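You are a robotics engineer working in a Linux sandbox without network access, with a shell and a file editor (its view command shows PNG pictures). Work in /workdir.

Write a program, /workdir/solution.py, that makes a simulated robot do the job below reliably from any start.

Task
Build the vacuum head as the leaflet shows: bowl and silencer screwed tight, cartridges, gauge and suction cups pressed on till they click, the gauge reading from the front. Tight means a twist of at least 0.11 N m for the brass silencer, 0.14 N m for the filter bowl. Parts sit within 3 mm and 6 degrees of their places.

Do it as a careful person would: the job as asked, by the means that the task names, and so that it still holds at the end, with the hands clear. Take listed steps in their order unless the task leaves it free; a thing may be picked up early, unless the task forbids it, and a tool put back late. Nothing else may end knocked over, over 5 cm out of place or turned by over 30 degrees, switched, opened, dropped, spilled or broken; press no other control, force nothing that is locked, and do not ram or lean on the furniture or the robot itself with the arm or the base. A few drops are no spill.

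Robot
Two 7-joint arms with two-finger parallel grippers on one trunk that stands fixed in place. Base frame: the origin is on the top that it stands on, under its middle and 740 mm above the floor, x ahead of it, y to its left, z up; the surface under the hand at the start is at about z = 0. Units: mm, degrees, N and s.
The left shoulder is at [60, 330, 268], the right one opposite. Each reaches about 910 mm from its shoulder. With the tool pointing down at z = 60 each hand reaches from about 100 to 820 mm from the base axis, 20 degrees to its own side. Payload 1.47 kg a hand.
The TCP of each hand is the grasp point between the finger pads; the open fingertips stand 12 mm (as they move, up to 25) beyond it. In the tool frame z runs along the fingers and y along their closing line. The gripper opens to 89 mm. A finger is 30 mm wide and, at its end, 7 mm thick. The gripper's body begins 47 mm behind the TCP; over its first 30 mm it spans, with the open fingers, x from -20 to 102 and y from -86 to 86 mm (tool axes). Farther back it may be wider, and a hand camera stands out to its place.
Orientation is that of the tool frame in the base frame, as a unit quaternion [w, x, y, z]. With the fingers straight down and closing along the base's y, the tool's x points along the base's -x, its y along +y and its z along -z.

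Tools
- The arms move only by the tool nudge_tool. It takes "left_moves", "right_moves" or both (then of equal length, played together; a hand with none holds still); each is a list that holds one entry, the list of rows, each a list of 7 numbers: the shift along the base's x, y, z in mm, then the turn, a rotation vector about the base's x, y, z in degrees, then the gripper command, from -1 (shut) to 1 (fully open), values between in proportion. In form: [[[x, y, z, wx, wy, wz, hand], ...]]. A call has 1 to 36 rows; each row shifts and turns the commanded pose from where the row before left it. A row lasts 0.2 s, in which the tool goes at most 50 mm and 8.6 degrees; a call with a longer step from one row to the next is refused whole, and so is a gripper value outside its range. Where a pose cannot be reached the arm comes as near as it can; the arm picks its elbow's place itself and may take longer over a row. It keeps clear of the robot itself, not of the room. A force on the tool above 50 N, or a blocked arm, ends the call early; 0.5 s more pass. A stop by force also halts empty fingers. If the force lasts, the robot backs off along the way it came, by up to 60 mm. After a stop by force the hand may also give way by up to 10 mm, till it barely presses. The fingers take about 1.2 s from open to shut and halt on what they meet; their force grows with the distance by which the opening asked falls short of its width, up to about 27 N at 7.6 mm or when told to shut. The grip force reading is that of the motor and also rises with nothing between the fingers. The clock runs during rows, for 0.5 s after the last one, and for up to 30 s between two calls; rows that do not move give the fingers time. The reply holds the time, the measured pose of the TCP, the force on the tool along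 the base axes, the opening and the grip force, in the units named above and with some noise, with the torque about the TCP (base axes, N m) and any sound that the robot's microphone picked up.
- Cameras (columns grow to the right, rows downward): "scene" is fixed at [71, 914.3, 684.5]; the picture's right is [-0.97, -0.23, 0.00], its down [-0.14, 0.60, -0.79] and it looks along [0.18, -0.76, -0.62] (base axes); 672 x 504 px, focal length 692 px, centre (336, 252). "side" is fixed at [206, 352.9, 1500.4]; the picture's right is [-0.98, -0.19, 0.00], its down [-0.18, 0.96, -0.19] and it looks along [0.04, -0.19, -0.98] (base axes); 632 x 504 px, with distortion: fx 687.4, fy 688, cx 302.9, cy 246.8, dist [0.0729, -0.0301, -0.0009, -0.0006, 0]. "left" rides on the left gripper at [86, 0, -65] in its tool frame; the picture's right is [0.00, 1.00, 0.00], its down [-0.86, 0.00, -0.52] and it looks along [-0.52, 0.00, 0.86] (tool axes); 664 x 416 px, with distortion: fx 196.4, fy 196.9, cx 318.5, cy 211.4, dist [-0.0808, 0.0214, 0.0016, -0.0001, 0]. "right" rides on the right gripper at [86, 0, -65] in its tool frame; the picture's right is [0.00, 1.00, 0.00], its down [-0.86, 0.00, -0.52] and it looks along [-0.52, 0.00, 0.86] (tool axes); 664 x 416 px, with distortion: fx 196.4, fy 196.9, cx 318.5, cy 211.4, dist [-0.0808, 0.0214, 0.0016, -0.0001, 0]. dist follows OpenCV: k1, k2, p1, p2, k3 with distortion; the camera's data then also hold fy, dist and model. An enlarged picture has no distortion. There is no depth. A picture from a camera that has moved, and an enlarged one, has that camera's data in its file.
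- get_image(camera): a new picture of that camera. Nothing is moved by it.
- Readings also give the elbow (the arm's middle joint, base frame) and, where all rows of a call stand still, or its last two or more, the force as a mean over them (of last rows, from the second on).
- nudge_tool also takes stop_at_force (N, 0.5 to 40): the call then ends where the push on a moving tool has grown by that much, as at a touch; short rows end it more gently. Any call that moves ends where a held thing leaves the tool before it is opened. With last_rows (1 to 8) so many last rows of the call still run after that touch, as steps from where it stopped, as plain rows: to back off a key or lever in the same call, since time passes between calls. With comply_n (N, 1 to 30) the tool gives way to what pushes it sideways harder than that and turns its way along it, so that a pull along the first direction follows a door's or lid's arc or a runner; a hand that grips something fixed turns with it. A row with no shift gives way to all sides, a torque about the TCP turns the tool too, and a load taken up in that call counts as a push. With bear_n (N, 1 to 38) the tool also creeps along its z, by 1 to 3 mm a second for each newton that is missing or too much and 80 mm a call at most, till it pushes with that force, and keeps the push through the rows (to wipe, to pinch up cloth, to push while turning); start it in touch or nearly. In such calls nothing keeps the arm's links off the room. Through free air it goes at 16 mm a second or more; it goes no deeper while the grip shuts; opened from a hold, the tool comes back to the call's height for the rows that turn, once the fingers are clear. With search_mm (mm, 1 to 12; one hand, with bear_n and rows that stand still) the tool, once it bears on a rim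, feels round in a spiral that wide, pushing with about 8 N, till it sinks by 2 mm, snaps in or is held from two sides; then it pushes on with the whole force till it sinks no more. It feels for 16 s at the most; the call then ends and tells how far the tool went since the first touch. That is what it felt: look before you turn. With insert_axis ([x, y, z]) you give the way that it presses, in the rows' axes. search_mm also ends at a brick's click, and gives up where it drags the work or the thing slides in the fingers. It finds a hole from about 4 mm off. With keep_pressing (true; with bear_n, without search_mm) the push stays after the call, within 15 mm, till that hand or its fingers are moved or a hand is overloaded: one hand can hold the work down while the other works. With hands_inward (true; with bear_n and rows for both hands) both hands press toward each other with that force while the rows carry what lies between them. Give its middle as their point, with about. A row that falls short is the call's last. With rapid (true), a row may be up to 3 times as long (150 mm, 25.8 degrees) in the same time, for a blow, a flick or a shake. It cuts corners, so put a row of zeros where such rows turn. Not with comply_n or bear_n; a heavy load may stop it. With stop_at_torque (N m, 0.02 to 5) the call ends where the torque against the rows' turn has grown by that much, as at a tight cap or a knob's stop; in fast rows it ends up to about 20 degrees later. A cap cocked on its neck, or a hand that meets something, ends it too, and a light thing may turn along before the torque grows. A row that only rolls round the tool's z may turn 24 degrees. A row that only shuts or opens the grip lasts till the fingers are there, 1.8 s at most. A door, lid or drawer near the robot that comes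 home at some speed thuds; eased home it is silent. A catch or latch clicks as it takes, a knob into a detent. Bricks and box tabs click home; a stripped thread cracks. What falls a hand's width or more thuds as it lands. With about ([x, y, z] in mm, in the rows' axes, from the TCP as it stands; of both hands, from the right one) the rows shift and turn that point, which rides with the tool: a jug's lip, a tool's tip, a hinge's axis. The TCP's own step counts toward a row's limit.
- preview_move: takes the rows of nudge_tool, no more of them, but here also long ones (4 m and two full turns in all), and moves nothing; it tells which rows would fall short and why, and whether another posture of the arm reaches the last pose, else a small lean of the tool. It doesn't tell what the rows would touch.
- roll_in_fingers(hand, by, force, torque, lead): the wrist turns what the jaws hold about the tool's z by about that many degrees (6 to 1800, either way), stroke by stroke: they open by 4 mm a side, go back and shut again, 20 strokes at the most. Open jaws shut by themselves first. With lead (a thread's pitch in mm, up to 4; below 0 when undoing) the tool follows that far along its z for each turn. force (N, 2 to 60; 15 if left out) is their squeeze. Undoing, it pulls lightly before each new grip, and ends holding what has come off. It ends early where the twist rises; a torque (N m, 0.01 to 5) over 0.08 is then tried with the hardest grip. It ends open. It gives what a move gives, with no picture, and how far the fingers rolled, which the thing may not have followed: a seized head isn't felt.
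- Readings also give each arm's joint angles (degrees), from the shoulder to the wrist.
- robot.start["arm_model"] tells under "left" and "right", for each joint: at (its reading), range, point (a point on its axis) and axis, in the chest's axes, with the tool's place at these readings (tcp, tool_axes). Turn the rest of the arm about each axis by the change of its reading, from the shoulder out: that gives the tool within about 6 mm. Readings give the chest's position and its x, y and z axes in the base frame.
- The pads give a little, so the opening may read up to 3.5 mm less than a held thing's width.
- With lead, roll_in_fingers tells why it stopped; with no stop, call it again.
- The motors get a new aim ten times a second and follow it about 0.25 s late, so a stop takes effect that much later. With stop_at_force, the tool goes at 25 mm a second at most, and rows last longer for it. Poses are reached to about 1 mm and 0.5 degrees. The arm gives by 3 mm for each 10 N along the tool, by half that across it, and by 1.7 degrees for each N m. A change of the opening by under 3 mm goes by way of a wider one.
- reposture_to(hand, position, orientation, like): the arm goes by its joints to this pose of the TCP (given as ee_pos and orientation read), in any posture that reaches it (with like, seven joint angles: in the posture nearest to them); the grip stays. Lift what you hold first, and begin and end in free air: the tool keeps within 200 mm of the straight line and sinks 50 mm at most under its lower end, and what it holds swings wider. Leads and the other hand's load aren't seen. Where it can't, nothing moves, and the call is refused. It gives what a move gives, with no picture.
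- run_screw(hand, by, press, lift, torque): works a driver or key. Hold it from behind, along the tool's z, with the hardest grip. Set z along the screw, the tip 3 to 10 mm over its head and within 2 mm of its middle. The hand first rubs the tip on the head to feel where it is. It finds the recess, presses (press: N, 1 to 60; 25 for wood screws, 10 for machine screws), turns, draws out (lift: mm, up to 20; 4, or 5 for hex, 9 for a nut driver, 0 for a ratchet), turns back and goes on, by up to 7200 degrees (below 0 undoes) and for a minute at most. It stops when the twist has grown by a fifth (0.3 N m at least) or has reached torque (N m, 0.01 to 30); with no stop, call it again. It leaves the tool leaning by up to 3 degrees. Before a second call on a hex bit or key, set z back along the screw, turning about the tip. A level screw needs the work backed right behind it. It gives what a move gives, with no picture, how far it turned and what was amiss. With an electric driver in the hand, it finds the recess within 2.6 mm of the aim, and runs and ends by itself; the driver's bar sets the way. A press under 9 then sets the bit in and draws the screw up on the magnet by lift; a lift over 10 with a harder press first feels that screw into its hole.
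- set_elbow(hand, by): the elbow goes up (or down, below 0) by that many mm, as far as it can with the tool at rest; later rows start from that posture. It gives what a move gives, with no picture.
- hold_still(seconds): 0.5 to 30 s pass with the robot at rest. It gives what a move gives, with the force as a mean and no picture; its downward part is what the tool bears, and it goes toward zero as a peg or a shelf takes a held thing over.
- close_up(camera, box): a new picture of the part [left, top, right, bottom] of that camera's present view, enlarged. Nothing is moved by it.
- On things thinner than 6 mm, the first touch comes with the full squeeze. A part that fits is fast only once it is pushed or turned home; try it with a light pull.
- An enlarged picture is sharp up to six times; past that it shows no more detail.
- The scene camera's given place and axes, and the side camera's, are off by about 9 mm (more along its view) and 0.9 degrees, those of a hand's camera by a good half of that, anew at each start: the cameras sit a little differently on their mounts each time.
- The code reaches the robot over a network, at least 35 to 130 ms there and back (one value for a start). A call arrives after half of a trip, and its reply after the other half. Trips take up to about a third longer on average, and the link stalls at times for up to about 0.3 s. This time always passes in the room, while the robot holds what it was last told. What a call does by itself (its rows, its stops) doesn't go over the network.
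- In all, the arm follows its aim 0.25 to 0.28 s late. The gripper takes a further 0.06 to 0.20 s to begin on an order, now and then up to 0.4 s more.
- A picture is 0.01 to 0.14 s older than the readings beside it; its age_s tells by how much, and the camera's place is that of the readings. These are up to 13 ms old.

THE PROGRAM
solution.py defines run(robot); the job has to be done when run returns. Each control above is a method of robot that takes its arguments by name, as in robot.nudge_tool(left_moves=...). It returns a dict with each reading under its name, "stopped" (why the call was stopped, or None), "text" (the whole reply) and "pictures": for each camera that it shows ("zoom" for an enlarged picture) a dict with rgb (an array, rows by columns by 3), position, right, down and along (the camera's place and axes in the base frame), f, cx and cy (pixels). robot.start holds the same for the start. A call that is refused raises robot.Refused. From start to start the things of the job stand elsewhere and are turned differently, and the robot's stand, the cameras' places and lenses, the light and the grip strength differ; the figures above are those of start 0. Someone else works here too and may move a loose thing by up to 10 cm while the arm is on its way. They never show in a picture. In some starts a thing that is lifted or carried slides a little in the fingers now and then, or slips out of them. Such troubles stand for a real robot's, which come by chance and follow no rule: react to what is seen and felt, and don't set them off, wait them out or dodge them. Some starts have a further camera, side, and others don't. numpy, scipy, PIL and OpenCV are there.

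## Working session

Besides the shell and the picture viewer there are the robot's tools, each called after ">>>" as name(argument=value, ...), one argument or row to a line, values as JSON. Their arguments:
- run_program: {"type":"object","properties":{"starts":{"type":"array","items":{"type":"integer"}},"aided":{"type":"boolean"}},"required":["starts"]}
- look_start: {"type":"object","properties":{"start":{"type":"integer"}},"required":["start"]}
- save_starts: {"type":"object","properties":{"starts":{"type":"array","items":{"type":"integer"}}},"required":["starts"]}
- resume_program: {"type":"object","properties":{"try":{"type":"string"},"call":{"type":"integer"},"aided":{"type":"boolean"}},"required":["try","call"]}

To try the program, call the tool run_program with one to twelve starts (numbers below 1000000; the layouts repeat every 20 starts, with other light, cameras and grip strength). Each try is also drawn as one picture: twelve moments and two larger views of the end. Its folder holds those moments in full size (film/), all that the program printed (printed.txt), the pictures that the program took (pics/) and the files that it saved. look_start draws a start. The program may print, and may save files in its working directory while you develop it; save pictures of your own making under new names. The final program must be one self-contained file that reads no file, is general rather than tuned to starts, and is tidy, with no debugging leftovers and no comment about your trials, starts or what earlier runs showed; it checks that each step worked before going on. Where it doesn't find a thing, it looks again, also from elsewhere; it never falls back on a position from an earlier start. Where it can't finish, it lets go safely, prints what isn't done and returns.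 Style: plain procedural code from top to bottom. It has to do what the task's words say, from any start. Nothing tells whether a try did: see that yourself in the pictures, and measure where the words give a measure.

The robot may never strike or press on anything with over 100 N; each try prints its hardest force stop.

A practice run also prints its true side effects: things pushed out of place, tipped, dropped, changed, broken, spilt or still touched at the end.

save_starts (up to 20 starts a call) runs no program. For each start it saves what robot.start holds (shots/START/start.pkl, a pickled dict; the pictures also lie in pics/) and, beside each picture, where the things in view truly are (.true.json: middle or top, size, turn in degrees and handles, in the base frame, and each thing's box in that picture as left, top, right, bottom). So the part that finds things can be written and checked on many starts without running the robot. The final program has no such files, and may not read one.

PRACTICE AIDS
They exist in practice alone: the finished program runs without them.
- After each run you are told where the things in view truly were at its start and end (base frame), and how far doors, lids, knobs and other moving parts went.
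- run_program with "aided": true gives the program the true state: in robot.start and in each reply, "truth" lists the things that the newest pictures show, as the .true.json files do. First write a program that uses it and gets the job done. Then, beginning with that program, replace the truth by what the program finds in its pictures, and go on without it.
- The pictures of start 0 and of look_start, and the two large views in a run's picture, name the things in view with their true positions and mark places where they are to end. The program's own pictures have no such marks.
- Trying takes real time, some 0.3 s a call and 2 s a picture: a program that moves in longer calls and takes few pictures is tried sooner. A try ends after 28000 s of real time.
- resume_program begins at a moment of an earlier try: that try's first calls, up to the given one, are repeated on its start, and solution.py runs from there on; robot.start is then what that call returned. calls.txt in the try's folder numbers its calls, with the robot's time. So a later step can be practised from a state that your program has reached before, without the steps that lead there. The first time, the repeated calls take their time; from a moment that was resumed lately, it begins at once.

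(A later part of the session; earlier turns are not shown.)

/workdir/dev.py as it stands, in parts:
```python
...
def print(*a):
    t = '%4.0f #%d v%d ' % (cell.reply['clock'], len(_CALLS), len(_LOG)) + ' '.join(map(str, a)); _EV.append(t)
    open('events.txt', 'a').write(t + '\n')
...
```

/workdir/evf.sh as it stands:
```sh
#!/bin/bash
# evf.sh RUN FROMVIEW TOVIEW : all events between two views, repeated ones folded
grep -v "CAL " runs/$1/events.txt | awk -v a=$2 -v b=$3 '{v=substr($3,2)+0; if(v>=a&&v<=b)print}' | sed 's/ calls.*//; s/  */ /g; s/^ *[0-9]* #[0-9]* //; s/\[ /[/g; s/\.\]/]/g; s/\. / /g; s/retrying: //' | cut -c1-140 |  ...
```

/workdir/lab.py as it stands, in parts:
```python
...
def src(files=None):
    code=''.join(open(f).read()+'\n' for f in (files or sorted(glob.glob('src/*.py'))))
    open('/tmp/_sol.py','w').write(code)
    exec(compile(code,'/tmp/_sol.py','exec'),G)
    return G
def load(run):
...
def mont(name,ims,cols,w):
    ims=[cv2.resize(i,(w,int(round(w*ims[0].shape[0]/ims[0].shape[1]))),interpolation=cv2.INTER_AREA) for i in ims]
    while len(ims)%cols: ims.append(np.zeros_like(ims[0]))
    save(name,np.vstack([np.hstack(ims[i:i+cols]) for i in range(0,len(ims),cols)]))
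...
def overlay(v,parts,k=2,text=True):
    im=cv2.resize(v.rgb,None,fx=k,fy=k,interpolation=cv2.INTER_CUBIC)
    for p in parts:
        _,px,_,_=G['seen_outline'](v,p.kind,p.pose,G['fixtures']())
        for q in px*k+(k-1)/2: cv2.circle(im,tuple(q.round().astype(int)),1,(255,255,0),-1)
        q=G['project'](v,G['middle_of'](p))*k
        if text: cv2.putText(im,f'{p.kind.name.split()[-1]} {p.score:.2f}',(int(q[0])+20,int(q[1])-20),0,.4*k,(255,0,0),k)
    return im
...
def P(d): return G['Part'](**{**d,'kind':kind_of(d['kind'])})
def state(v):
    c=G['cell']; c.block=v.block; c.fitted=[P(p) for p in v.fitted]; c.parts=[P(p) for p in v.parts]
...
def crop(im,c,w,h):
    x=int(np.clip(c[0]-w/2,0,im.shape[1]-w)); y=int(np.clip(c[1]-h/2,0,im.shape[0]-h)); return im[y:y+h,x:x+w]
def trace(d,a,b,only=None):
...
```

>>> run_program(
  starts=[412,413,414,415,416,417,418,419,402,406,407,411],
  aided=true,
)

```text
start 412: the program ran to its end; ended at 1923 s after 1073 calls; force stops 0; side effects: none; picture: runs/017_start412/film.png
truly, at the start (base frame, mm): filter element middle [491.0, 250.0, 18.0], turned 88.0 degrees; orange buffer sleeve middle [551.0, -79.0, 20.0], turned -20.0 degrees; orange buffer sleeve middle [403.0, 370.0, 20.0], turned -147.0 degrees; orange buffer sleeve middle [516.0, 127.0, 20.0], turned -59.0 degrees; orange buffer sleeve middle [249.0, 271.0, 20.0], turned -129.0 degrees; tie bar middle [170.0, 173.0, 6.0], turned -39.0 degrees; tie bar middle [173.0, -121.0, 6.0], turned -106.0 degrees; ejector cartridge middle [259.0, 193.0, 22.0], turned -149.0 degrees; ejector cartridge middle [273.0, 30.0, 26.0], turned -90.0 degrees; brass silencer middle [273.0, -18.0, 34.0], turned -90.0 degrees; vacuum gauge middle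 [273.0, -74.0, 27.0], turned -90.0 degrees; filter bowl middle [416.0, 241.0, 22.0], turned -114.0 degrees; blue suction cup middle [371.0, -260.0, 21.0], turned -72.0 degrees; blue suction cup middle [379.0, -330.0, 21.0], turned -118.0 degrees; blue suction cup middle [452.0, -261.0, 21.0], turned -65.0 degrees; blue suction cup middle [474.0, -393.0, 21.0], turned 141.0 degrees
truly, at the end (base frame, mm): filter element middle [448.0, 45.0, 68.0], turned -147.0 degrees; orange buffer sleeve middle [455.0, 135.0, 70.0], turned 75.0 degrees; orange buffer sleeve middle [455.0, -135.0, 70.0], turned -143.0 degrees; orange buffer sleeve middle [381.0, -135.0, 70.0], turned -63.0 degrees; orange buffer sleeve middle [381.0, 134.0, 70.0], turned 156.0 degrees; tie bar middle [418.0, -135.0, 96.0], turned 90.0 degrees; tie bar middle [418.0, 135.0, 96.0], turned -90.0 degrees; ejector cartridge middle [386.0, 68.0, 52.0], turned -150.0 degrees; ejector cartridge middle [386.0, 4.0, 51.0], turned -83.0 degrees; brass silencer middle [452.0, -35.0, 64.0], turned 16.0 degrees; vacuum gauge middle [388.0, -64.0, 55.0], turned -91.0 degrees; filter bowl middle [448.0, 45.0, 72.0], turned -151.0 degrees; blue suction cup middle [455.0, -135.0, 124.0], turned -68.0 degrees; blue suction cup middle [381.0, 135.0, 124.0], turned -121.0 degrees; blue suction cup middle [381.0, -135.0, 124.0], turned -18.0 degrees; blue suction cup middle [455.0, 135.0, 124.0], turned 140.0 degrees
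real 4028 sim 1923 retries 15 | 1923 #1073 v191 the vacuum head is built

start 413: the program ran to its end; ended at 1935 s after 1059 calls; force stops 0; side effects: none; picture: runs/017_start413/film.png
truly, at the start (base frame, mm): filter element middle [227.0, 233.0, 18.0], turned -113.0 degrees; orange buffer sleeve middle [529.0, 380.0, 20.0], turned -149.0 degrees; orange buffer sleeve middle [306.0, 145.0, 20.0], turned 165.0 degrees; orange buffer sleeve middle [356.0, 184.0, 20.0], turned -166.0 degrees; orange buffer sleeve middle [480.0, 149.0, 20.0], turned -124.0 degrees; tie bar middle [359.0, 303.0, 6.0], turned -171.0 degrees; tie bar middle [172.0, -95.0, 6.0], turned 31.0 degrees; ejector cartridge middle [202.0, 113.0, 22.0], turned -127.0 degrees; ejector cartridge middle [273.0, -20.0, 26.0], turned -90.0 degrees; brass silencer middle [273.0, -68.0, 34.0], turned -90.0 degrees; vacuum gauge middle [273.0, -124.0, 27.0], turned -90.0 degrees; filter bowl middle [486.0, 314.0, 22.0], turned 137.0 degrees; blue suction cup middle [305.0, -289.0, 21.0], turned -93.0 degrees; blue suction cup middle [387.0, -295.0, 21.0], turned -125.0 degrees; blue suction cup middle [531.0, -313.0, 21.0], turned -108.0 degrees; blue suction cup middle [551.0, -393.0, 21.0], turned -119.0 degrees
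truly, at the end (base frame, mm): filter element middle [448.0, -5.0, 68.0], turned -119.0 degrees; orange buffer sleeve middle [381.0, 85.0, 70.0], turned -106.0 degrees; orange buffer sleeve middle [381.0, -185.0, 70.0], turned 170.0 degrees; orange buffer sleeve middle [455.0, -185.0, 70.0], turned 177.0 degrees; orange buffer sleeve middle [455.0, 85.0, 70.0], turned 41.0 degrees; tie bar middle [418.0, -185.0, 96.0], turned -90.0 degrees; tie bar middle [418.0, 85.0, 96.0], turned -90.0 degrees; ejector cartridge middle [386.0, 18.0, 52.0], turned -126.0 degrees; ejector cartridge middle [386.0, -46.0, 51.0], turned 41.0 degrees; brass silencer middle [452.0, -85.0, 64.0], turned -119.0 degrees; vacuum gauge middle [388.0, -114.0, 55.0], turned -90.0 degrees; filter bowl middle [448.0, -5.0, 72.0], turned 143.0 degrees; blue suction cup middle [381.0, 85.0, 124.0], turned -90.0 degrees; blue suction cup middle [455.0, 85.0, 124.0], turned -128.0 degrees; blue suction cup middle [455.0, -185.0, 124.0], turned -106.0 degrees; blue suction cup middle [381.0, -185.0, 124.0], turned -165.0 degrees
real 4107 sim 1935 retries 10 | 1935 #1059 v198 the vacuum head is built

start 414: the program ran to its end; ended at 1588 s after 827 calls; force stops 0; side effects: none; picture: runs/017_start414/film.png
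truly, at the start (base frame, mm): filter element middle [228.0, 254.0, 18.0], turned -36.0 degrees; orange buffer sleeve middle [298.0, 527.0, 20.0], turned 133.0 degrees; orange buffer sleeve middle [393.0, 326.0, 20.0], turned 131.0 degrees; orange buffer sleeve middle [211.0, 311.0, 20.0], turned 164.0 degrees; orange buffer sleeve middle [456.0, 440.0, 20.0], turned 92.0 degrees; tie bar middle [168.0, 138.0, 6.0], turned -162.0 degrees; tie bar middle [147.0, -21.0, 6.0], turned 131.0 degrees; ejector cartridge middle [279.0, 255.0, 10.0], turned 176.0 degrees; ejector cartridge middle [273.0, 130.0, 26.0], turned -90.0 degrees; brass silencer middle [273.0, 82.0, 34.0], turned -90.0 degrees; vacuum gauge middle [273.0, 26.0, 27.0], turned -90.0 degrees; filter bowl middle [474.0, 364.0, 22.0], turned -164.0 degrees; blue suction cup middle [301.0, -125.0, 21.0], turned -78.0 degrees; blue suction cup middle [333.0, -244.0, 21.0], turned -84.0 degrees; blue suction cup middle [404.0, -144.0, 21.0], turned -63.0 degrees; blue suction cup middle [423.0, -242.0, 21.0], turned -145.0 degrees
truly, at the end (base frame, mm): filter element middle [448.0, 145.0, 68.0], turned -41.0 degrees; orange buffer sleeve middle [381.0, 235.0, 70.0], turned 134.0 degrees; orange buffer sleeve middle [455.0, -35.0, 70.0], turned 135.0 degrees; orange buffer sleeve middle [455.0, 235.0, 70.0], turned 142.0 degrees; orange buffer sleeve middle [381.0, -35.0, 70.0], turned 99.0 degrees; tie bar middle [418.0, 235.0, 96.0], turned 90.0 degrees; tie bar middle [418.0, -35.0, 96.0], turned 90.0 degrees; ejector cartridge middle [386.0, 104.0, 51.0], turned 80.0 degrees; ejector cartridge middle [386.0, 168.0, 52.0], turned -88.0 degrees; brass silencer middle [452.0, 65.0, 64.0], turned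 -105.0 degrees; vacuum gauge middle [388.0, 36.0, 55.0], turned -90.0 degrees; filter bowl middle [448.0, 145.0, 72.0], turned -155.0 degrees; blue suction cup middle [381.0, 235.0, 124.0], turned -80.0 degrees; blue suction cup middle [455.0, -35.0, 124.0], turned -78.0 degrees; blue suction cup middle [455.0, 235.0, 124.0], turned -69.0 degrees; blue suction cup middle [381.0, -35.0, 124.0], turned -145.0 degrees
real 3460 sim 1588 retries 10 | 1588 #827 v142 the vacuum head is built

start 415: the program ran to its end; ended at 1211 s after 626 calls; force stops 0; side effects: none; picture: runs/017_start415/film.png
truly, at the start (base frame, mm): filter element middle [233.0, 162.0, 18.0], turned 126.0 degrees; orange buffer sleeve middle [403.0, 223.0, 20.0], turned -167.0 degrees; orange buffer sleeve middle [175.0, -9.0, 20.0], turned -162.0 degrees; orange buffer sleeve middle [450.0, 245.0, 20.0], turned -94.0 degrees; orange buffer sleeve middle [353.0, 438.0, 20.0], turned -19.0 degrees; tie bar middle [233.0, 398.0, 6.0], turned 144.0 degrees; tie bar middle [180.0, -161.0, 6.0], turned -158.0 degrees; ejector cartridge middle [325.0, 164.0, 22.0], turned -8.0 degrees; ejector cartridge middle [273.0, 30.0, 26.0], turned -90.0 degrees; brass silencer middle [273.0, -18.0, 34.0], turned -90.0 degrees; vacuum gauge middle [273.0, -74.0, 27.0], turned -90.0 degrees; filter bowl middle [428.0, 370.0, 22.0], turned -134.0 degrees; blue suction cup middle [316.0, -211.0, 21.0], turned -70.0 degrees; blue suction cup middle [375.0, -372.0, 21.0], turned -53.0 degrees; blue suction cup middle [512.0, -238.0, 21.0], turned -75.0 degrees; blue suction cup middle [420.0, -249.0, 21.0], turned -51.0 degrees
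truly, at the end (base frame, mm): filter element middle [448.0, 45.0, 68.0], turned 132.0 degrees; orange buffer sleeve middle [381.0, 135.0, 70.0], turned -160.0 degrees; orange buffer sleeve middle [381.0, -135.0, 70.0], turned -158.0 degrees; orange buffer sleeve middle [455.0, -135.0, 70.0], turned -88.0 degrees; orange buffer sleeve middle [455.0, 135.0, 70.0], turned -131.0 degrees; tie bar middle [418.0, 135.0, 96.0], turned 90.0 degrees; tie bar middle [418.0, -135.0, 96.0], turned 90.0 degrees; ejector cartridge middle [386.0, 68.0, 52.0], turned -41.0 degrees; ejector cartridge middle [386.0, 4.0, 52.0], turned -165.0 degrees; brass silencer middle [452.0, -35.0, 64.0], turned -88.0 degrees; vacuum gauge middle [388.0, -64.0, 55.0], turned -90.0 degrees; filter bowl middle [448.0, 45.0, 72.0], turned -132.0 degrees; blue suction cup middle [381.0, 135.0, 124.0], turned -66.0 degrees; blue suction cup middle [381.0, -135.0, 124.0], turned -58.0 degrees; blue suction cup middle [455.0, 135.0, 124.0], turned -71.0 degrees; blue suction cup middle [455.0, -135.0, 124.0], turned -55.0 degrees
real 2762 sim 1211 retries 4 | 1211 #626 v117 the vacuum head is built

start 416: the program ran to its end; ended at 2608 s after 1434 calls; force stops 0; side effects: none; picture: runs/017_start416/film.png
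truly, at the start (base frame, mm): filter element middle [262.0, 147.0, 18.0], turned -6.0 degrees; orange buffer sleeve middle [586.0, 203.0, 20.0], turned 165.0 degrees; orange buffer sleeve middle [205.0, 290.0, 20.0], turned 139.0 degrees; orange buffer sleeve middle [214.0, 116.0, 20.0], turned 147.0 degrees; orange buffer sleeve middle [534.0, 92.0, 20.0], turned -150.0 degrees; tie bar middle [331.0, 234.0, 6.0], turned -103.0 degrees; tie bar middle [442.0, -438.0, 6.0], turned -93.0 degrees; ejector cartridge middle [273.0, 28.0, 26.0], turned -90.0 degrees; ejector cartridge middle [273.0, -20.0, 26.0], turned -90.0 degrees; brass silencer middle [273.0, -68.0, 34.0], turned -90.0 degrees; vacuum gauge middle [273.0, -124.0, 27.0], turned -90.0 degrees; filter bowl middle [452.0, 192.0, 22.0], turned 69.0 degrees; blue suction cup middle [341.0, -325.0, 21.0], turned -112.0 degrees; blue suction cup middle [335.0, -399.0, 21.0], turned -81.0 degrees; blue suction cup middle [472.0, -315.0, 21.0], turned 2.0 degrees; blue suction cup middle [432.0, -375.0, 21.0], turned -100.0 degrees
truly, at the end (base frame, mm): filter element middle [448.0, -5.0, 68.0], turned -14.0 degrees; orange buffer sleeve middle [455.0, 85.0, 70.0], turned -153.0 degrees; orange buffer sleeve middle [455.0, -185.0, 70.0], turned 136.0 degrees; orange buffer sleeve middle [381.0, -185.0, 70.0], turned 148.0 degrees; orange buffer sleeve middle [381.0, 85.0, 70.0], turned -63.0 degrees; tie bar middle [418.0, -185.0, 96.0], turned -90.0 degrees; tie bar middle [418.0, 85.0, 96.0], turned -90.0 degrees; ejector cartridge middle [386.0, -46.0, 51.0], turned 44.0 degrees; ejector cartridge middle [386.0, 18.0, 51.0], turned -80.0 degrees; brass silencer middle [452.0, -85.0, 64.0],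 turned -88.0 degrees; vacuum gauge middle [388.0, -114.0, 55.0], turned -90.0 degrees; filter bowl middle [768.0, 201.0, 22.0], turned -42.0 degrees; blue suction cup middle [381.0, 85.0, 124.0], turned -73.0 degrees; blue suction cup middle [381.0, -185.0, 124.0], turned -135.0 degrees; blue suction cup middle [455.0, -185.0, 124.0], turned -114.0 degrees; blue suction cup middle [455.0, 85.0, 124.0], turned -97.0 degrees
(a step was skipped) real 5171 sim 2608 retries 11 | 2608 #1434 v273 the vacuum head is built

start 417: the program ran to its end; ended at 1411 s after 693 calls; force stops 0; side effects: none; picture: runs/017_start417/film.png
truly, at the start (base frame, mm): filter element middle [331.0, 55.0, 18.0], turned 34.0 degrees; orange buffer sleeve middle [483.0, 257.0, 20.0], turned 153.0 degrees; orange buffer sleeve middle [206.0, 154.0, 20.0], turned 122.0 degrees; orange buffer sleeve middle [305.0, 457.0, 20.0], turned -134.0 degrees; orange buffer sleeve middle [408.0, 391.0, 20.0], turned -159.0 degrees; tie bar middle [170.0, 66.0, 6.0], turned 156.0 degrees; tie bar middle [197.0, -145.0, 6.0], turned 70.0 degrees; ejector cartridge middle [273.0, 78.0, 26.0], turned -90.0 degrees; ejector cartridge middle [273.0, 30.0, 26.0], turned -90.0 degrees; brass silencer middle [273.0, -18.0, 34.0], turned -90.0 degrees; vacuum gauge middle [273.0, -74.0, 27.0], turned -90.0 degrees; filter bowl middle [460.0, 324.0, 22.0], turned -113.0 degrees; blue suction cup middle [398.0, -241.0, 21.0], turned -56.0 degrees; blue suction cup middle [279.0, -291.0, 21.0], turned -105.0 degrees; blue suction cup middle [550.0, -224.0, 21.0], turned -123.0 degrees; blue suction cup middle [403.0, -379.0, 21.0], turned 16.0 degrees
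truly, at the end (base frame, mm): filter element middle [448.0, 45.0, 68.0], turned 29.0 degrees; orange buffer sleeve middle [455.0, 135.0, 70.0], turned 47.0 degrees; orange buffer sleeve middle [381.0, -135.0, 70.0], turned 116.0 degrees; orange buffer sleeve middle [381.0, 135.0, 70.0], turned -133.0 degrees; orange buffer sleeve middle [455.0, -135.0, 70.0], turned -157.0 degrees; tie bar middle [418.0, -135.0, 96.0], turned 90.0 degrees; tie bar middle [418.0, 135.0, 96.0], turned 89.0 degrees; ejector cartridge middle [386.0, 68.0, 51.0], turned -76.0 degrees; ejector cartridge middle [386.0, 3.0, 53.0], turned -86.0 degrees; brass silencer middle [452.0, -35.0, 64.0], turned -84.0 degrees; vacuum gauge middle [388.0, -64.0, 55.0], turned -89.0 degrees; filter bowl middle [448.0, 45.0, 72.0], turned -110.0 degrees; blue suction cup middle [455.0, 135.0, 124.0], turned -60.0 degrees; blue suction cup middle [381.0, 135.0, 124.0], turned -111.0 degrees; blue suction cup middle [455.0, -135.0, 124.0], turned -119.0 degrees; blue suction cup middle [381.0, -135.0, 124.0], turned 16.0 degrees
real 3093 sim 1411 retries 4 | 1411 #693 v129 the vacuum head is built

start 418: the program ran to its end; ended at 1768 s after 979 calls; force stops 0; side effects: none; picture: runs/017_start418/film.png
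truly, at the start (base frame, mm): filter element middle [516.0, 24.0, 18.0], turned -128.0 degrees; orange buffer sleeve middle [658.0, 355.0, 20.0], turned 135.0 degrees; orange buffer sleeve middle [420.0, 348.0, 20.0], turned 40.0 degrees; orange buffer sleeve middle [285.0, 343.0, 20.0], turned -41.0 degrees; orange buffer sleeve middle [187.0, 232.0, 20.0], turned -5.0 degrees; tie bar middle [172.0, 48.0, 6.0], turned 44.0 degrees; tie bar middle [298.0, -241.0, 6.0], turned -94.0 degrees; ejector cartridge middle [241.0, 235.0, 22.0], turned -73.0 degrees; ejector cartridge middle [273.0, 80.0, 26.0], turned -90.0 degrees; brass silencer middle [273.0, 32.0, 34.0], turned -90.0 degrees; vacuum gauge middle [273.0, -24.0, 27.0], turned -90.0 degrees; filter bowl middle [456.0, 447.0, 22.0], turned 152.0 degrees; blue suction cup middle [326.0, -180.0, 21.0], turned -157.0 degrees; blue suction cup middle [397.0, -230.0, 21.0], turned -61.0 degrees; blue suction cup middle [489.0, -208.0, 21.0], turned -65.0 degrees; blue suction cup middle [595.0, -276.0, 21.0], turned -94.0 degrees
truly, at the end (base frame, mm): filter element middle [448.0, 95.0, 68.0], turned -99.0 degrees; orange buffer sleeve middle [455.0, -85.0, 70.0], turned 125.0 degrees; orange buffer sleeve middle [381.0, -85.0, 70.0], turned 53.0 degrees; orange buffer sleeve middle [455.0, 185.0, 70.0], turned 2.0 degrees; orange buffer sleeve middle [381.0, 185.0, 70.0], turned -3.0 degrees; tie bar middle [418.0, 185.0, 96.0], turned -90.0 degrees; tie bar middle [418.0, -85.0, 96.0], turned -90.0 degrees; ejector cartridge middle [386.0, 54.0, 51.0], turned 179.0 degrees; ejector cartridge middle [386.0, 118.0, 51.0], turned -91.0 degrees; brass silencer middle [452.0, 15.0, 64.0], turned -148.0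 degrees; vacuum gauge middle [388.0, -14.0, 55.0], turned -91.0 degrees; filter bowl middle [448.0, 95.0, 72.0], turned 155.0 degrees; blue suction cup middle [455.0, 185.0, 124.0], turned -154.0 degrees; blue suction cup middle [381.0, -85.0, 124.0], turned -45.0 degrees; blue suction cup middle [381.0, 185.0, 124.0], turned -68.0 degrees; blue suction cup middle [455.0, -85.0, 124.0], turned -90.0 degrees
real 3821 sim 1768 retries 8 | 1768 #979 v174 the vacuum head is built

start 419: the program ran to its end; ended at 1233 s after 647 calls; force stops 0; side effects: none; picture: runs/017_start419/film.png
truly, at the start (base frame, mm): filter element middle [401.0, 238.0, 18.0], turned -160.0 degrees; orange buffer sleeve middle [573.0, 309.0, 20.0], turned -92.0 degrees; orange buffer sleeve middle [638.0, 209.0, 20.0], turned -170.0 degrees; orange buffer sleeve middle [553.0, 222.0, 20.0], turned 0.0 degrees; orange buffer sleeve middle [187.0, 213.0, 20.0], turned -178.0 degrees; tie bar middle [190.0, 85.0, 6.0], turned -144.0 degrees; tie bar middle [251.0, -270.0, 6.0], turned 96.0 degrees; ejector cartridge middle [273.0, 28.0, 26.0], turned -90.0 degrees; ejector cartridge middle [273.0, -20.0, 26.0], turned -90.0 degrees; brass silencer middle [273.0, -68.0, 34.0], turned -90.0 degrees; vacuum gauge middle [283.0, -159.0, 27.0], turned -10.0 degrees; filter bowl middle [492.0, 255.0, 22.0], turned -145.0 degrees; blue suction cup middle [371.0, -301.0, 21.0], turned -58.0 degrees; blue suction cup middle [321.0, -385.0, 21.0], turned -89.0 degrees; blue suction cup middle [500.0, -281.0, 21.0], turned -97.0 degrees; blue suction cup middle [500.0, -342.0, 21.0], turned -81.0 degrees
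truly, at the end (base frame, mm): filter element middle [448.0, -5.0, 68.0], turned -154.0 degrees; orange buffer sleeve middle [381.0, 85.0, 70.0], turned -94.0 degrees; orange buffer sleeve middle [455.0, -185.0, 70.0], turned -167.0 degrees; orange buffer sleeve middle [381.0, -185.0, 70.0], turned 0.0 degrees; orange buffer sleeve middle [455.0, 85.0, 70.0], turned 178.0 degrees; tie bar middle [418.0, -185.0, 96.0], turned 90.0 degrees; tie bar middle [418.0, 85.0, 96.0], turned 90.0 degrees; ejector cartridge middle [386.0, -46.0, 51.0], turned -139.0 degrees; ejector cartridge middle [386.0, 18.0, 51.0], turned -98.0 degrees; brass silencer middle [452.0, -85.0, 64.0], turned -89.0 degrees; vacuum gauge middle [388.0, -114.0, 55.0], turned -90.0 degrees; filter bowl middle [448.0, -5.0, 72.0], turned -150.0 degrees; blue suction cup middle [381.0, 85.0, 124.0], turned -60.0 degrees; blue suction cup middle [455.0, -185.0, 124.0], turned 43.0 degrees; blue suction cup middle [455.0, 85.0, 124.0], turned -97.0 degrees; blue suction cup middle [381.0, -185.0, 124.0], turned -150.0 degrees
real 2784 sim 1233 retries 5 | 1233 #647 v118 the vacuum head is built

start 402: the program ran to its end; ended at 1452 s after 792 calls; force stops 0; side effects: none; picture: runs/017_start402/film.png
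truly, at the start (base frame, mm): filter element middle [513.0, 576.0, 18.0], turned 149.0 degrees; orange buffer sleeve middle [473.0, 439.0, 20.0], turned -170.0 degrees; orange buffer sleeve middle [578.0, 595.0, 20.0], turned -140.0 degrees; orange buffer sleeve middle [286.0, 348.0, 20.0], turned 14.0 degrees; orange buffer sleeve middle [488.0, 375.0, 20.0], turned -154.0 degrees; tie bar middle [121.0, 548.0, 6.0], turned 31.0 degrees; tie bar middle [481.0, 193.0, 6.0], turned 17.0 degrees; ejector cartridge middle [240.0, 362.0, 26.0], turned -166.0 degrees; ejector cartridge middle [223.0, 280.0, 26.0], turned -90.0 degrees; brass silencer middle [223.0, 232.0, 34.0], turned -90.0 degrees; vacuum gauge middle [223.0, 176.0, 27.0], turned -90.0 degrees; filter bowl middle [448.0, 541.0, 22.0], turned 48.0 degrees; blue suction cup middle [223.0, 29.0, 21.0], turned -110.0 degrees; blue suction cup middle [270.0, -65.0, 21.0], turned -61.0 degrees; blue suction cup middle [385.0, 5.0, 21.0], turned -60.0 degrees; blue suction cup middle [565.0, -49.0, 21.0], turned -78.0 degrees
truly, at the end (base frame, mm): filter element middle [398.0, 295.0, 68.0], turned 147.0 degrees; orange buffer sleeve middle [405.0, 115.0, 70.0], turned 65.0 degrees; orange buffer sleeve middle [405.0, 385.0, 70.0], turned 103.0 degrees; orange buffer sleeve middle [331.0, 385.0, 70.0], turned 15.0 degrees; orange buffer sleeve middle [331.0, 115.0, 70.0], turned -152.0 degrees; tie bar middle [368.0, 385.0, 96.0], turned -90.0 degrees; tie bar middle [368.0, 115.0, 96.0], turned -90.0 degrees; ejector cartridge middle [336.0, 254.0, 51.0], turned 78.0 degrees; ejector cartridge middle [336.0, 318.0, 51.0], turned 179.0 degrees; brass silencer middle [402.0, 215.0, 64.0], turned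 -102.0 degrees; vacuum gauge middle [338.0, 186.0, 55.0], turned -90.0 degrees; filter bowl middle [398.0, 295.0, 72.0], turned 53.0 degrees; blue suction cup middle [331.0, 115.0, 124.0], turned 105.0 degrees; blue suction cup middle [331.0, 385.0, 124.0], turned -63.0 degrees; blue suction cup middle [405.0, 385.0, 124.0], turned -60.0 degrees; blue suction cup middle [405.0, 115.0, 124.0], turned -85.0 degrees
real 3210 sim 1452 retries 9 | 1452 #792 v141 the vacuum head is built

start 406: the program ran to its end; ended at 1923 s after 1005 calls; force stops 0; side effects: none; picture: runs/017_start406/film.png
truly, at the start (base frame, mm): filter element middle [477.0, 129.0, 18.0], turned 108.0 degrees; orange buffer sleeve middle [284.0, 39.0, 20.0], turned -33.0 degrees; orange buffer sleeve middle [410.0, 293.0, 20.0], turned -136.0 degrees; orange buffer sleeve middle [537.0, 318.0, 20.0], turned -161.0 degrees; orange buffer sleeve middle [317.0, 207.0, 20.0], turned 68.0 degrees; tie bar middle [198.0, 238.0, 6.0], turned 114.0 degrees; tie bar middle [119.0, -61.0, 6.0], turned -72.0 degrees; ejector cartridge middle [223.0, 28.0, 26.0], turned -90.0 degrees; ejector cartridge middle [223.0, -20.0, 26.0], turned -90.0 degrees; brass silencer middle [223.0, -68.0, 34.0], turned -90.0 degrees; vacuum gauge middle [193.0, -183.0, 23.0], turned -127.0 degrees; filter bowl middle [417.0, 190.0, 22.0], turned -93.0 degrees; blue suction cup middle [322.0, -289.0, 21.0], turned -84.0 degrees; blue suction cup middle [301.0, -402.0, 21.0], turned -177.0 degrees; blue suction cup middle [397.0, -282.0, 21.0], turned -87.0 degrees; blue suction cup middle [544.0, -320.0, 21.0], turned -69.0 degrees
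truly, at the end (base frame, mm): filter element middle [398.0, -5.0, 68.0], turned -114.0 degrees; orange buffer sleeve middle [405.0, 85.0, 70.0], turned -92.0 degrees; orange buffer sleeve middle [331.0, 85.0, 70.0], turned -119.0 degrees; orange buffer sleeve middle [405.0, -185.0, 70.0], turned -162.0 degrees; orange buffer sleeve middle [331.0, -185.0, 70.0], turned 62.0 degrees; tie bar middle [368.0, 85.0, 96.0], turned 90.0 degrees; tie bar middle [368.0, -185.0, 96.0], turned 90.0 degrees; ejector cartridge middle [336.0, -46.0, 52.0], turned -158.0 degrees; ejector cartridge middle [336.0, 18.0, 51.0], turned -95.0 degrees; brass silencer middle [402.0, -85.0, 64.0], turned -80.0 degrees; vacuum gauge middle [338.0, -114.0, 55.0], turned -90.0 degrees; filter bowl middle [398.0, -5.0, 72.0], turned -84.0 degrees; blue suction cup middle [331.0, 85.0, 124.0], turned -90.0 degrees; blue suction cup middle [405.0, -185.0, 124.0], turned -173.0 degrees; blue suction cup middle [331.0, -185.0, 124.0], turned 74.0 degrees; blue suction cup middle [405.0, 85.0, 124.0], turned -67.0 degrees
real 4060 sim 1922 retries 8 | 1922 #1005 v177 the vacuum head is built

start 407: the program ran to its end; ended at 1679 s after 904 calls; force stops 0; side effects: none; picture: runs/017_start407/film.png
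truly, at the start (base frame, mm): filter element middle [351.0, 429.0, 18.0], turned -86.0 degrees; orange buffer sleeve middle [329.0, 288.0, 20.0], turned 23.0 degrees; orange buffer sleeve middle [471.0, 144.0, 20.0], turned 17.0 degrees; orange buffer sleeve middle [230.0, 400.0, 20.0], turned 84.0 degrees; orange buffer sleeve middle [243.0, 272.0, 20.0], turned 123.0 degrees; tie bar middle [112.0, 61.0, 6.0], turned -104.0 degrees; tie bar middle [228.0, -219.0, 6.0], turned 89.0 degrees; ejector cartridge middle [170.0, 181.0, 22.0], turned -7.0 degrees; ejector cartridge middle [223.0, 80.0, 26.0], turned -90.0 degrees; brass silencer middle [223.0, 32.0, 34.0], turned -90.0 degrees; vacuum gauge middle [223.0, -24.0, 27.0], turned -90.0 degrees; filter bowl middle [375.0, 350.0, 22.0], turned -42.0 degrees; blue suction cup middle [219.0, -119.0, 21.0], turned 140.0 degrees; blue suction cup middle [316.0, -337.0, 21.0], turned -7.0 degrees; blue suction cup middle [470.0, -129.0, 21.0], turned -93.0 degrees; blue suction cup middle [406.0, -282.0, 21.0], turned 49.0 degrees
truly, at the end (base frame, mm): filter element middle [398.0, 95.0, 68.0], turned -91.0 degrees; orange buffer sleeve middle [405.0, 185.0, 70.0], turned 82.0 degrees; orange buffer sleeve middle [331.0, -85.0, 70.0], turned 19.0 degrees; orange buffer sleeve middle [331.0, 185.0, 70.0], turned 84.0 degrees; orange buffer sleeve middle [405.0, -85.0, 70.0], turned 128.0 degrees; tie bar middle [368.0, -85.0, 96.0], turned 91.0 degrees; tie bar middle [368.0, 185.0, 96.0], turned 90.0 degrees; ejector cartridge middle [336.0, 118.0, 52.0], turned -14.0 degrees; ejector cartridge middle [336.0, 54.0, 51.0], turned 25.0 degrees; brass silencer middle [402.0, 15.0, 64.0], turned -87.0 degrees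; vacuum gauge middle [338.0, -14.0, 55.0], turned -90.0 degrees; filter bowl middle [398.0, 95.0, 72.0], turned -21.0 degrees; blue suction cup middle [331.0, 185.0, 124.0], turned 132.0 degrees; blue suction cup middle [331.0, -85.0, 124.0], turned -52.0 degrees; blue suction cup middle [405.0, 185.0, 124.0], turned -88.0 degrees; blue suction cup middle [405.0, -85.0, 124.0], turned 52.0 degrees
real 3575 sim 1679 retries 9 | 1679 #904 v153 the vacuum head is built

start 411: the program ran to its end; ended at 2221 s after 1009 calls; force stops 0; side effects: none; picture: runs/017_start411/film.png
truly, at the start (base frame, mm): filter element middle [318.0, 109.0, 18.0], turned -116.0 degrees; orange buffer sleeve middle [559.0, 414.0, 20.0], turned 159.0 degrees; orange buffer sleeve middle [647.0, 294.0, 20.0], turned -116.0 degrees; orange buffer sleeve middle [502.0, -68.0, 20.0], turned 93.0 degrees; orange buffer sleeve middle [231.0, 195.0, 20.0], turned 93.0 degrees; tie bar middle [174.0, 22.0, 6.0], turned 164.0 degrees; tie bar middle [252.0, -347.0, 6.0], turned 15.0 degrees; ejector cartridge middle [281.0, 105.0, 10.0], turned 10.0 degrees; ejector cartridge middle [273.0, -20.0, 26.0], turned -90.0 degrees; brass silencer middle [273.0, -68.0, 34.0], turned -90.0 degrees; vacuum gauge middle [273.0, -124.0, 27.0], turned -90.0 degrees; filter bowl middle [439.0, 290.0, 22.0], turned 135.0 degrees; blue suction cup middle [310.0, -235.0, 21.0], turned -92.0 degrees; blue suction cup middle [422.0, -299.0, 21.0], turned 137.0 degrees; blue suction cup middle [611.0, -295.0, 21.0], turned 97.0 degrees; blue suction cup middle [525.0, -351.0, 21.0], turned -102.0 degrees
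truly, at the end (base frame, mm): filter element middle [448.0, -5.0, 68.0], turned -122.0 degrees; orange buffer sleeve middle [455.0, -185.0, 70.0], turned 156.0 degrees; orange buffer sleeve middle [455.0, 85.0, 70.0], turned -46.0 degrees; orange buffer sleeve middle [381.0, 85.0, 70.0], turned 108.0 degrees; orange buffer sleeve middle [381.0, -185.0, 70.0], turned 99.0 degrees; tie bar middle [174.0, 22.0, 6.0], turned 164.0 degrees; tie bar middle [421.0, 47.0, 56.0], turned -98.0 degrees; ejector cartridge middle [386.0, -46.0, 51.0], turned -12.0 degrees; ejector cartridge middle [386.0, 18.0, 51.0], turned -86.0 degrees; brass silencer middle [452.0, -85.0, 64.0], turned -88.0 degrees; vacuum gauge middle [388.0, -114.0, 55.0], turned -90.0 degrees; filter bowl middle [448.0, -5.0, 72.0], turned 139.0 degrees; blue suction cup middle [310.0, -235.0, 21.0], turned -92.0 degrees; blue suction cup middle [422.0, -299.0, 21.0], turned 137.0 degrees; blue suction cup middle [611.0, -295.0, 21.0], turned 97.0 degrees; blue suction cup middle [525.0, -351.0, 21.0], turned -102.0 degrees
real 4508 sim 2221 retries 5 | 2221 #1009 v176 not done: tie bar, tie bar, suction cup, suction cup, suction cup, suction cup
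```

```bash
cd /workdir; grep -c CHAOS runs/017_*/events.txt | awk -F: '{s+=$2} END{print s" forced drops"}'; echo 416; grep -n "CHAOS filter bowl" runs/017_start416/events.txt | cut -c1-120; N=7 ./evf.sh 017_start416 24 140 | grep -v "EXAMINE.*-> |"; echo 411; grep "CHAOS tie" runs/017_start411/events.txt; N=14 ./evf.sh 017_start411 85 200 | grep -v "EXAMINE.*-> | true [0-9]*s"; echo 417; grep -i "cartridge" runs/017_start417/events.txt | sed 's/ calls.*//; s/  */ /g' | cut -c1-140
```

```text
70 forced drops
416
8: 290 #111 v22   CHAOS filter bowl let go at [450.  55. 215.]
v57 PLAN filter bowl None
411
1159 #554 v98   CHAOS tie bar let go at [416.  83. 179.]
v85 PLAN sleeve left seat=0 cost 9.5 at [510 218 11] tilt 90 grasp [59 -40] release [60 50]
v87 SETDOWN left [570 339 0] 0
v88 SLID sleeve [0 0 0] tilt 0.0 gap 21.0 TRUE off [1.5 -0.2 -1 ] tilt 179
v89 PLAN sleeve left seat=1 cost 1.5 at [570 339 20] tilt 0 grasp [-27 0] release [-30 0]
v92 EXAMINE sleeve [570 339 20] -> [570 339 20] tilt 0 score 0.83 | true 34s
v92 PLAN sleeve left seat=1 cost 1.5 at [570 339 20] tilt 0 grasp [-28 0] release [-30 0]
v95 SLID sleeve [0 0 0] tilt 0.0 gap 21.3 TRUE off [-0.7 -0.2 -0.2] tilt 180
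v96 SEAT sleeve felt 1 height 0.1
v96 PLAN tie bar left seat=1 cost 8.1 at [252 -347 6] tilt 0 grasp [-74 15] release [-0 15]
v98 CHAOS tie bar let go at [416 83 179]
v98 dropped on purpose
v99 SEAT tie bar felt 0 height None
v100 PLAN tie bar DRAG right seat=0 cost -3.9 at [419 43 56] tilt 0 grasp [90 0] release [90 0]
v102 PLAN tie bar DRAG right seat=0 cost -4.0 at [418 43 56] tilt 0 grasp [90 0] release [90 0]
417
 423 #125 v24 PLAN cartridge left seat=1 cost 8.5 at [273. 77. 25.] tilt 0 grasp [-60. -15.] release [-45. -15.]
 470 #145 v28 SEAT cartridge felt 1 height 0.7
 470 #147 v28 PLAN cartridge left seat=1 cost 8.4 at [272. 29. 25.] tilt 0 grasp [-92. -15.] release [-90. -15.]
 515 #166 v32 SEAT cartridge felt 1 height 1.0
```

```bash
cd /workdir && ls runs/017_start411/film | tail -4; python3 - <<'E'
import cv2,glob,numpy as np
ims=[]
for r in ('017_start411','017_start416'):
    f=sorted(glob.glob(f'runs/{r}/film/*'))[-1]; im=cv2.imread(f); ims.append(cv2.resize(im,(600,int(600*im.shape[0]/im.shape[1]))))
h=min(i.shape[0] for i in ims); cv2.imwrite('/tmp/m2.png',np.hstack([i[:h] for i in ims]))
E
```

```text
08_1404s.png
09_1652s.png
10_1945s.png
11_2221s.png
```

View /tmp/m2.png

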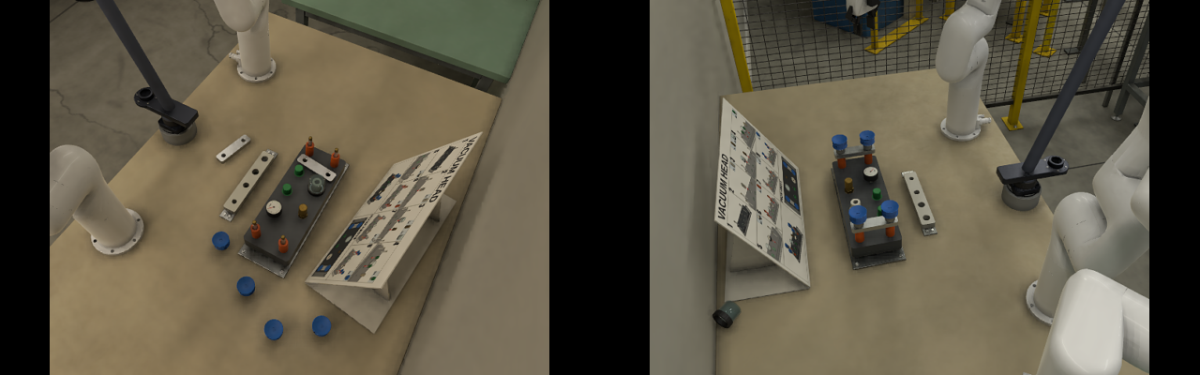

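```bash
cd /workdir && grep -A400 "CHAOS tie" runs/017_start411/events.txt | sed 's/ calls.*//; s/  */ /g' | cut -c1-120 | awk '{k=$0; sub(/^ ?[0-9]+ #[0-9]+ v[0-9]+ /,"",k); if(++c[k]<=1) print}' | sed -n '4,16p'; cat > /tmp/a.py <<'E'
import lab, numpy as np
G=lab.src(); V,d=lab.load('017_start411')
lab.trace(d,V[100].ncall,V[104].ncall,only=['drag'])
for i in range(99,112):
    v=V[i]; print(i,v.tag[:12],[(t['centre'],t.get('turn',t.get('yaw'))) for t in v.truth if t['name']=='tie bar' and t['centre'][2]>20], [(G['middle_of'](lab.P(p)).round(),round(p['score'],2)) for p in v.parts if 'bar' in p['kind'] and p['pose'][2,3]>20])
E
python3 - < /tmp/a.py | cut -c1-170
```

```text
1174 #566 v100 PLAN tie bar DRAG right seat=0 cost -3.9 at [419. 43. 56.] tilt 0 grasp [90. 0.] release [90. 0.]
1204 #580 v102 PLAN tie bar DRAG right seat=0 cost -4.0 at [418. 43. 56.] tilt 0 grasp [90. 0.] release [90. 0.]
1238 #593 v104 PLAN tie bar DRAG right seat=0 cost -4.1 at [419. 44. 56.] tilt 0 grasp [90. 0.] release [90. 0.]
1270 #606 v106 PLAN tie bar DRAG right seat=0 cost -4.2 at [419. 44. 56.] tilt 0 grasp [90. 0.] release [90. 0.]
1313 #623 v109 PLAN tie bar DRAG right seat=0 cost -4.2 at [420. 46. 56.] tilt 0 grasp [90. 0.] release [90. 0.]
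1351 #639 v112 PLAN tie bar DRAG right seat=0 cost -4.1 at [420. 46. 56.] tilt 0 grasp [90. 0.] release [90. 0.]
1389 #656 v115 PLAN tie bar DRAG right seat=0 cost -4.0 at [420. 46. 56.] tilt 0 grasp [90. 0.] release [90. 0.]
1436 #675 v118 PLAN tie bar DRAG left seat=0 cost -4.0 at [423. 46. 56.] tilt 0 grasp [-90. 0.] release [-90. 0.]
1510 #708 v123 PLAN tie bar DRAG right seat=0 cost -3.7 at [421. 47. 56.] tilt 0 grasp [90. 0.] release [90. 0.]
1547 #724 v126 PLAN tie bar DRAG right seat=0 cost -3.5 at [420. 47. 56.] tilt 0 grasp [90. 0.] release [90. 0.]
1574 #737 v128 PLAN tie bar DRAG right seat=0 cost -4.1 at [419. 46. 56.] tilt 0 grasp [90. 0.] release [90. 0.]
1652 #769 v134 PLAN tie bar DRAG right seat=0 cost -3.7 at [420. 47. 56.] tilt 0 grasp [90. 0.] release [90. 0.]
1680 #782 v136 PLAN tie bar DRAG right seat=0 cost -4.0 at [419. 46. 56.] tilt 0 grasp [90. 0.] release [90. 0.]
569 1190 command<glide<drag stop_a=2.0 [418.8  43.1  86.5] F [ 0. -0.  1.] gap 0.0 
570 1191 command<glide<drag stop_a=2.0 [418.5  42.6  86.5] F [-0.  0.  0.] gap 0.0 stopped in row 3 (right hand): the force on the tool changed by as much as was asked; t
572 1194 command<glide<drag stop_a=14.0 [453.1  43.2  86.5] F [-2.  1.  3.] gap 0.0 
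583 1225 command<glide<drag stop_a=2.0 [420.   40.9  87.2] F [-0. -0.  0.] gap 0.1 
584 1226 command<glide<drag stop_a=2.0 [419.5  41.9  86.3] F [-1. -0.  0.] gap 0.1 stopped in row 4 (right hand): the force on the tool changed by as much as was asked; t
586 1229 command<glide<drag stop_a=14.0 [454.8  42.8  86.3] F [0. 1. 0.] gap 0.1 
99 overview<sea [([419.0, 44.0, 56.0], -103.0)] []
100 look_down_on [([419.0, 44.0, 56.0], -103.0)] [(array([419.,  43.,  56.]), np.float64(0.58))]
101 overview<sea [([419.0, 43.0, 56.0], -103.0)] []
102 look_down_on [([419.0, 43.0, 56.0], -103.0)] [(array([418.,  43.,  56.]), np.float64(0.71))]
103 overview<sea [] []
104 look_down_on [] [(array([419.,  44.,  56.]), np.float64(0.73))]
105 overview<sea [([419.0, 45.0, 56.0], -102.0)] []
106 look_down_on [([419.0, 45.0, 56.0], -102.0)] [(array([419.,  44.,  56.]), np.float64(0.72))]
107 overview<sea [([420.0, 45.0, 56.0], -101.0)] []
108 overview<sea [([420.0, 45.0, 56.0], -101.0)] [(array([424.,  44.,  56.]), np.float64(0.41))]
109 look_down_on [([420.0, 45.0, 56.0], -101.0)] [(array([420.,  46.,  56.]), np.float64(0.58))]
110 overview<sea [([420.0, 46.0, 56.0], -100.0)] []
111 overview<sea [([420.0, 46.0, 56.0], -100.0)] [(array([424.,  45.,  56.]), np.float64(0.42))]
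```

```bash
cd /workdir && grep -l DRAG runs/01[237]_*/events.txt; grep -A1 DRAG runs/013_*/events.txt $(ls runs/017_*/events.txt | grep -v 411) | sed 's/ calls.*//; s/  */ /g; s/runs.//; s/.events.txt//' | cut -c1-150 | head; cat > /tmp/a.py <<'E'
import lab, numpy as np
G=lab.src(); V,d=lab.load('017_start416'); B=G['BOWL']; ims=[]
print(G['cell'].leaflet[:3,3], G['yaw_of'](G['cell'].leaflet))
for v in V[22:58]:
    T=[t for t in v.truth if t['name']=='filter bowl']
    if not v.tag.startswith('overview'): continue
    c=np.array([768.,201,22]); px=G['project'](v,c)
    if not G['in_picture'](v,px,15): continue
    lab.state(v); G['cell'].hints=[]
    f=G['parts_in'](v,[B])
    print(v.index,v.tool[:3,3].round(),px.round(),T and (T[0]['centre'],T[0]['tilt']),'hidden',G['hidden'](v,c[None]+[0,0,33],G['furniture']()),'painted',G['nearest'](G['paint'](v,G['furniture'](),2.),px),[(G['middle_of'](p).round(),p.score) for p in f])
    ims.append(lab.crop(v.rgb,px,200,200))
lab.mont('/tmp/m.png',ims[:4],4,220)
E
rm -f /tmp/m.png; python3 - < /tmp/a.py | cut -c1-200
```

```text
runs/012_start101/events.txt
runs/012_start108/events.txt
runs/017_start407/events.txt
runs/017_start411/events.txt
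runs/017_start418/events.txt
017_start407:1273 #651 v110 PLAN tie bar DRAG OTHER tie bar on edge left seat=0 cost -5.1 at [269. -32. 14.] tilt 0 grasp [-150. 0.] release [-150. 0.
017_start407-1318 #669 v112 PLAN tie bar OTHER suction cup left seat=0 cost 1.0 at [ 219. -121. 21.] tilt 0 grasp [-9. 0.] release [-15. 0.]
--
017_start407:1344 #688 v116 PLAN tie bar DRAG OTHER tie bar on edge left seat=0 cost -33.5 at [272. -87. 14.] tilt 0 grasp [-30. 0.] release [-30. 0.]
017_start407:1384 #707 v118 PLAN tie bar DRAG OTHER tie bar on edge left seat=0 cost -60.0 at [ 270. -189. 14.] tilt 0 grasp [0. 0.] release [0. 0.]
017_start407-1421 #724 v120 PLAN tie bar left seat=1 cost 3.4 at [ 258. -183. 6.] tilt 0 grasp [-107. 0.] release [-0. 0.]
--
017_start418:1202 #610 v115 PLAN sleeve DRAG left seat=0 cost -11.3 at [387. 222. 11.] tilt 90 grasp [90. 0.] release [90. 0.]
017_start418-1223 #622 v118 EXAMINE sleeve [387. 222. 11.] -> [386. 228. 17.] tilt 90 score 0.72 | true [386. 228. 17.] 90 [381. 185. 70.] 0 35s
[576.8  -47.46   0.  ] -2.0
22 [450.  56. 341.] [107. 334.] ([768.0, 201.0, 22.0], 93) hidden [ True] painted True []
37 [386. 252. 336.] [636. 276.] ([768.0, 201.0, 22.0], 93) hidden [False] painted True []
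43 [490.  36. 340.] [639.  50.] ([768.0, 201.0, 22.0], 93) hidden [ True] painted False []
45 [540. 282. 339.] [503. 296.] ([768.0, 201.0, 22.0], 93) hidden [False] painted False []
```

```bash
cd /workdir && cat > /tmp/a.py <<'E'
import lab, numpy as np
G=lab.src(); V,d=lab.load('017_start416'); B=G['BOWL']
v=V[45]; lab.state(v); G['cell'].hints=[]; c=np.array([768.,201,22]); px=G['project'](v,c)
G['parts_in'](v,[B]); print([h[1].round() for h in G['cell'].hints])
best=max((G['refined'](v,B,G['rough_match'](v,B,G['at_rest'](B,c,y,94.),10.)[1],G['fixtures']()) for y in range(0,360,15)),key=lambda p:p.score)
print(best.score,G['middle_of'](best),G['yaw_of'](best.pose),G['can_be_there'](best),G['distances'](G['fixtures'](),G['apply'](best.pose,B.rims[0])).min())
m=G['colour_mask'](v,'plain')&~G['paint'](v,G['furniture'](),2.)
lab.mont('/tmp/m.png',[lab.crop(lab.overlay(v,[best],2,False),px*2,400,400),lab.crop(np.dstack([m*np.uint8(255)]*3),px,200,200)],2,300)
G['cell'].parts=[best]; best.score=.7
for h in G['HANDS']: pass
goals=G['resting_places'](B,0.,G['free_spots'](G['cell'].block@G['frame']([30,45,50]),best),G['obstacles'](best))
print(len(G['moves_for'](best,goals)))
goals=G['resting_places'](B,94.,G['free_spots'](G['cell'].block@G['frame']([30,45,50]),best),G['obstacles'](best))
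print(len(G['moves_for'](best,goals)), len(G['drags_for'](best)))
E
rm -f /tmp/m.png; python3 - < /tmp/a.py | cut -c1-200
```

```text
[array([306., 245.,  20.]), array([327., 240.,  20.]), array([758., 201.,  20.]), array([365., 120.,  20.])]
0.5867939996203361 [767.7  203.16  21.7 ] -129.02587712425498 False -9.563599
0
0 0
```

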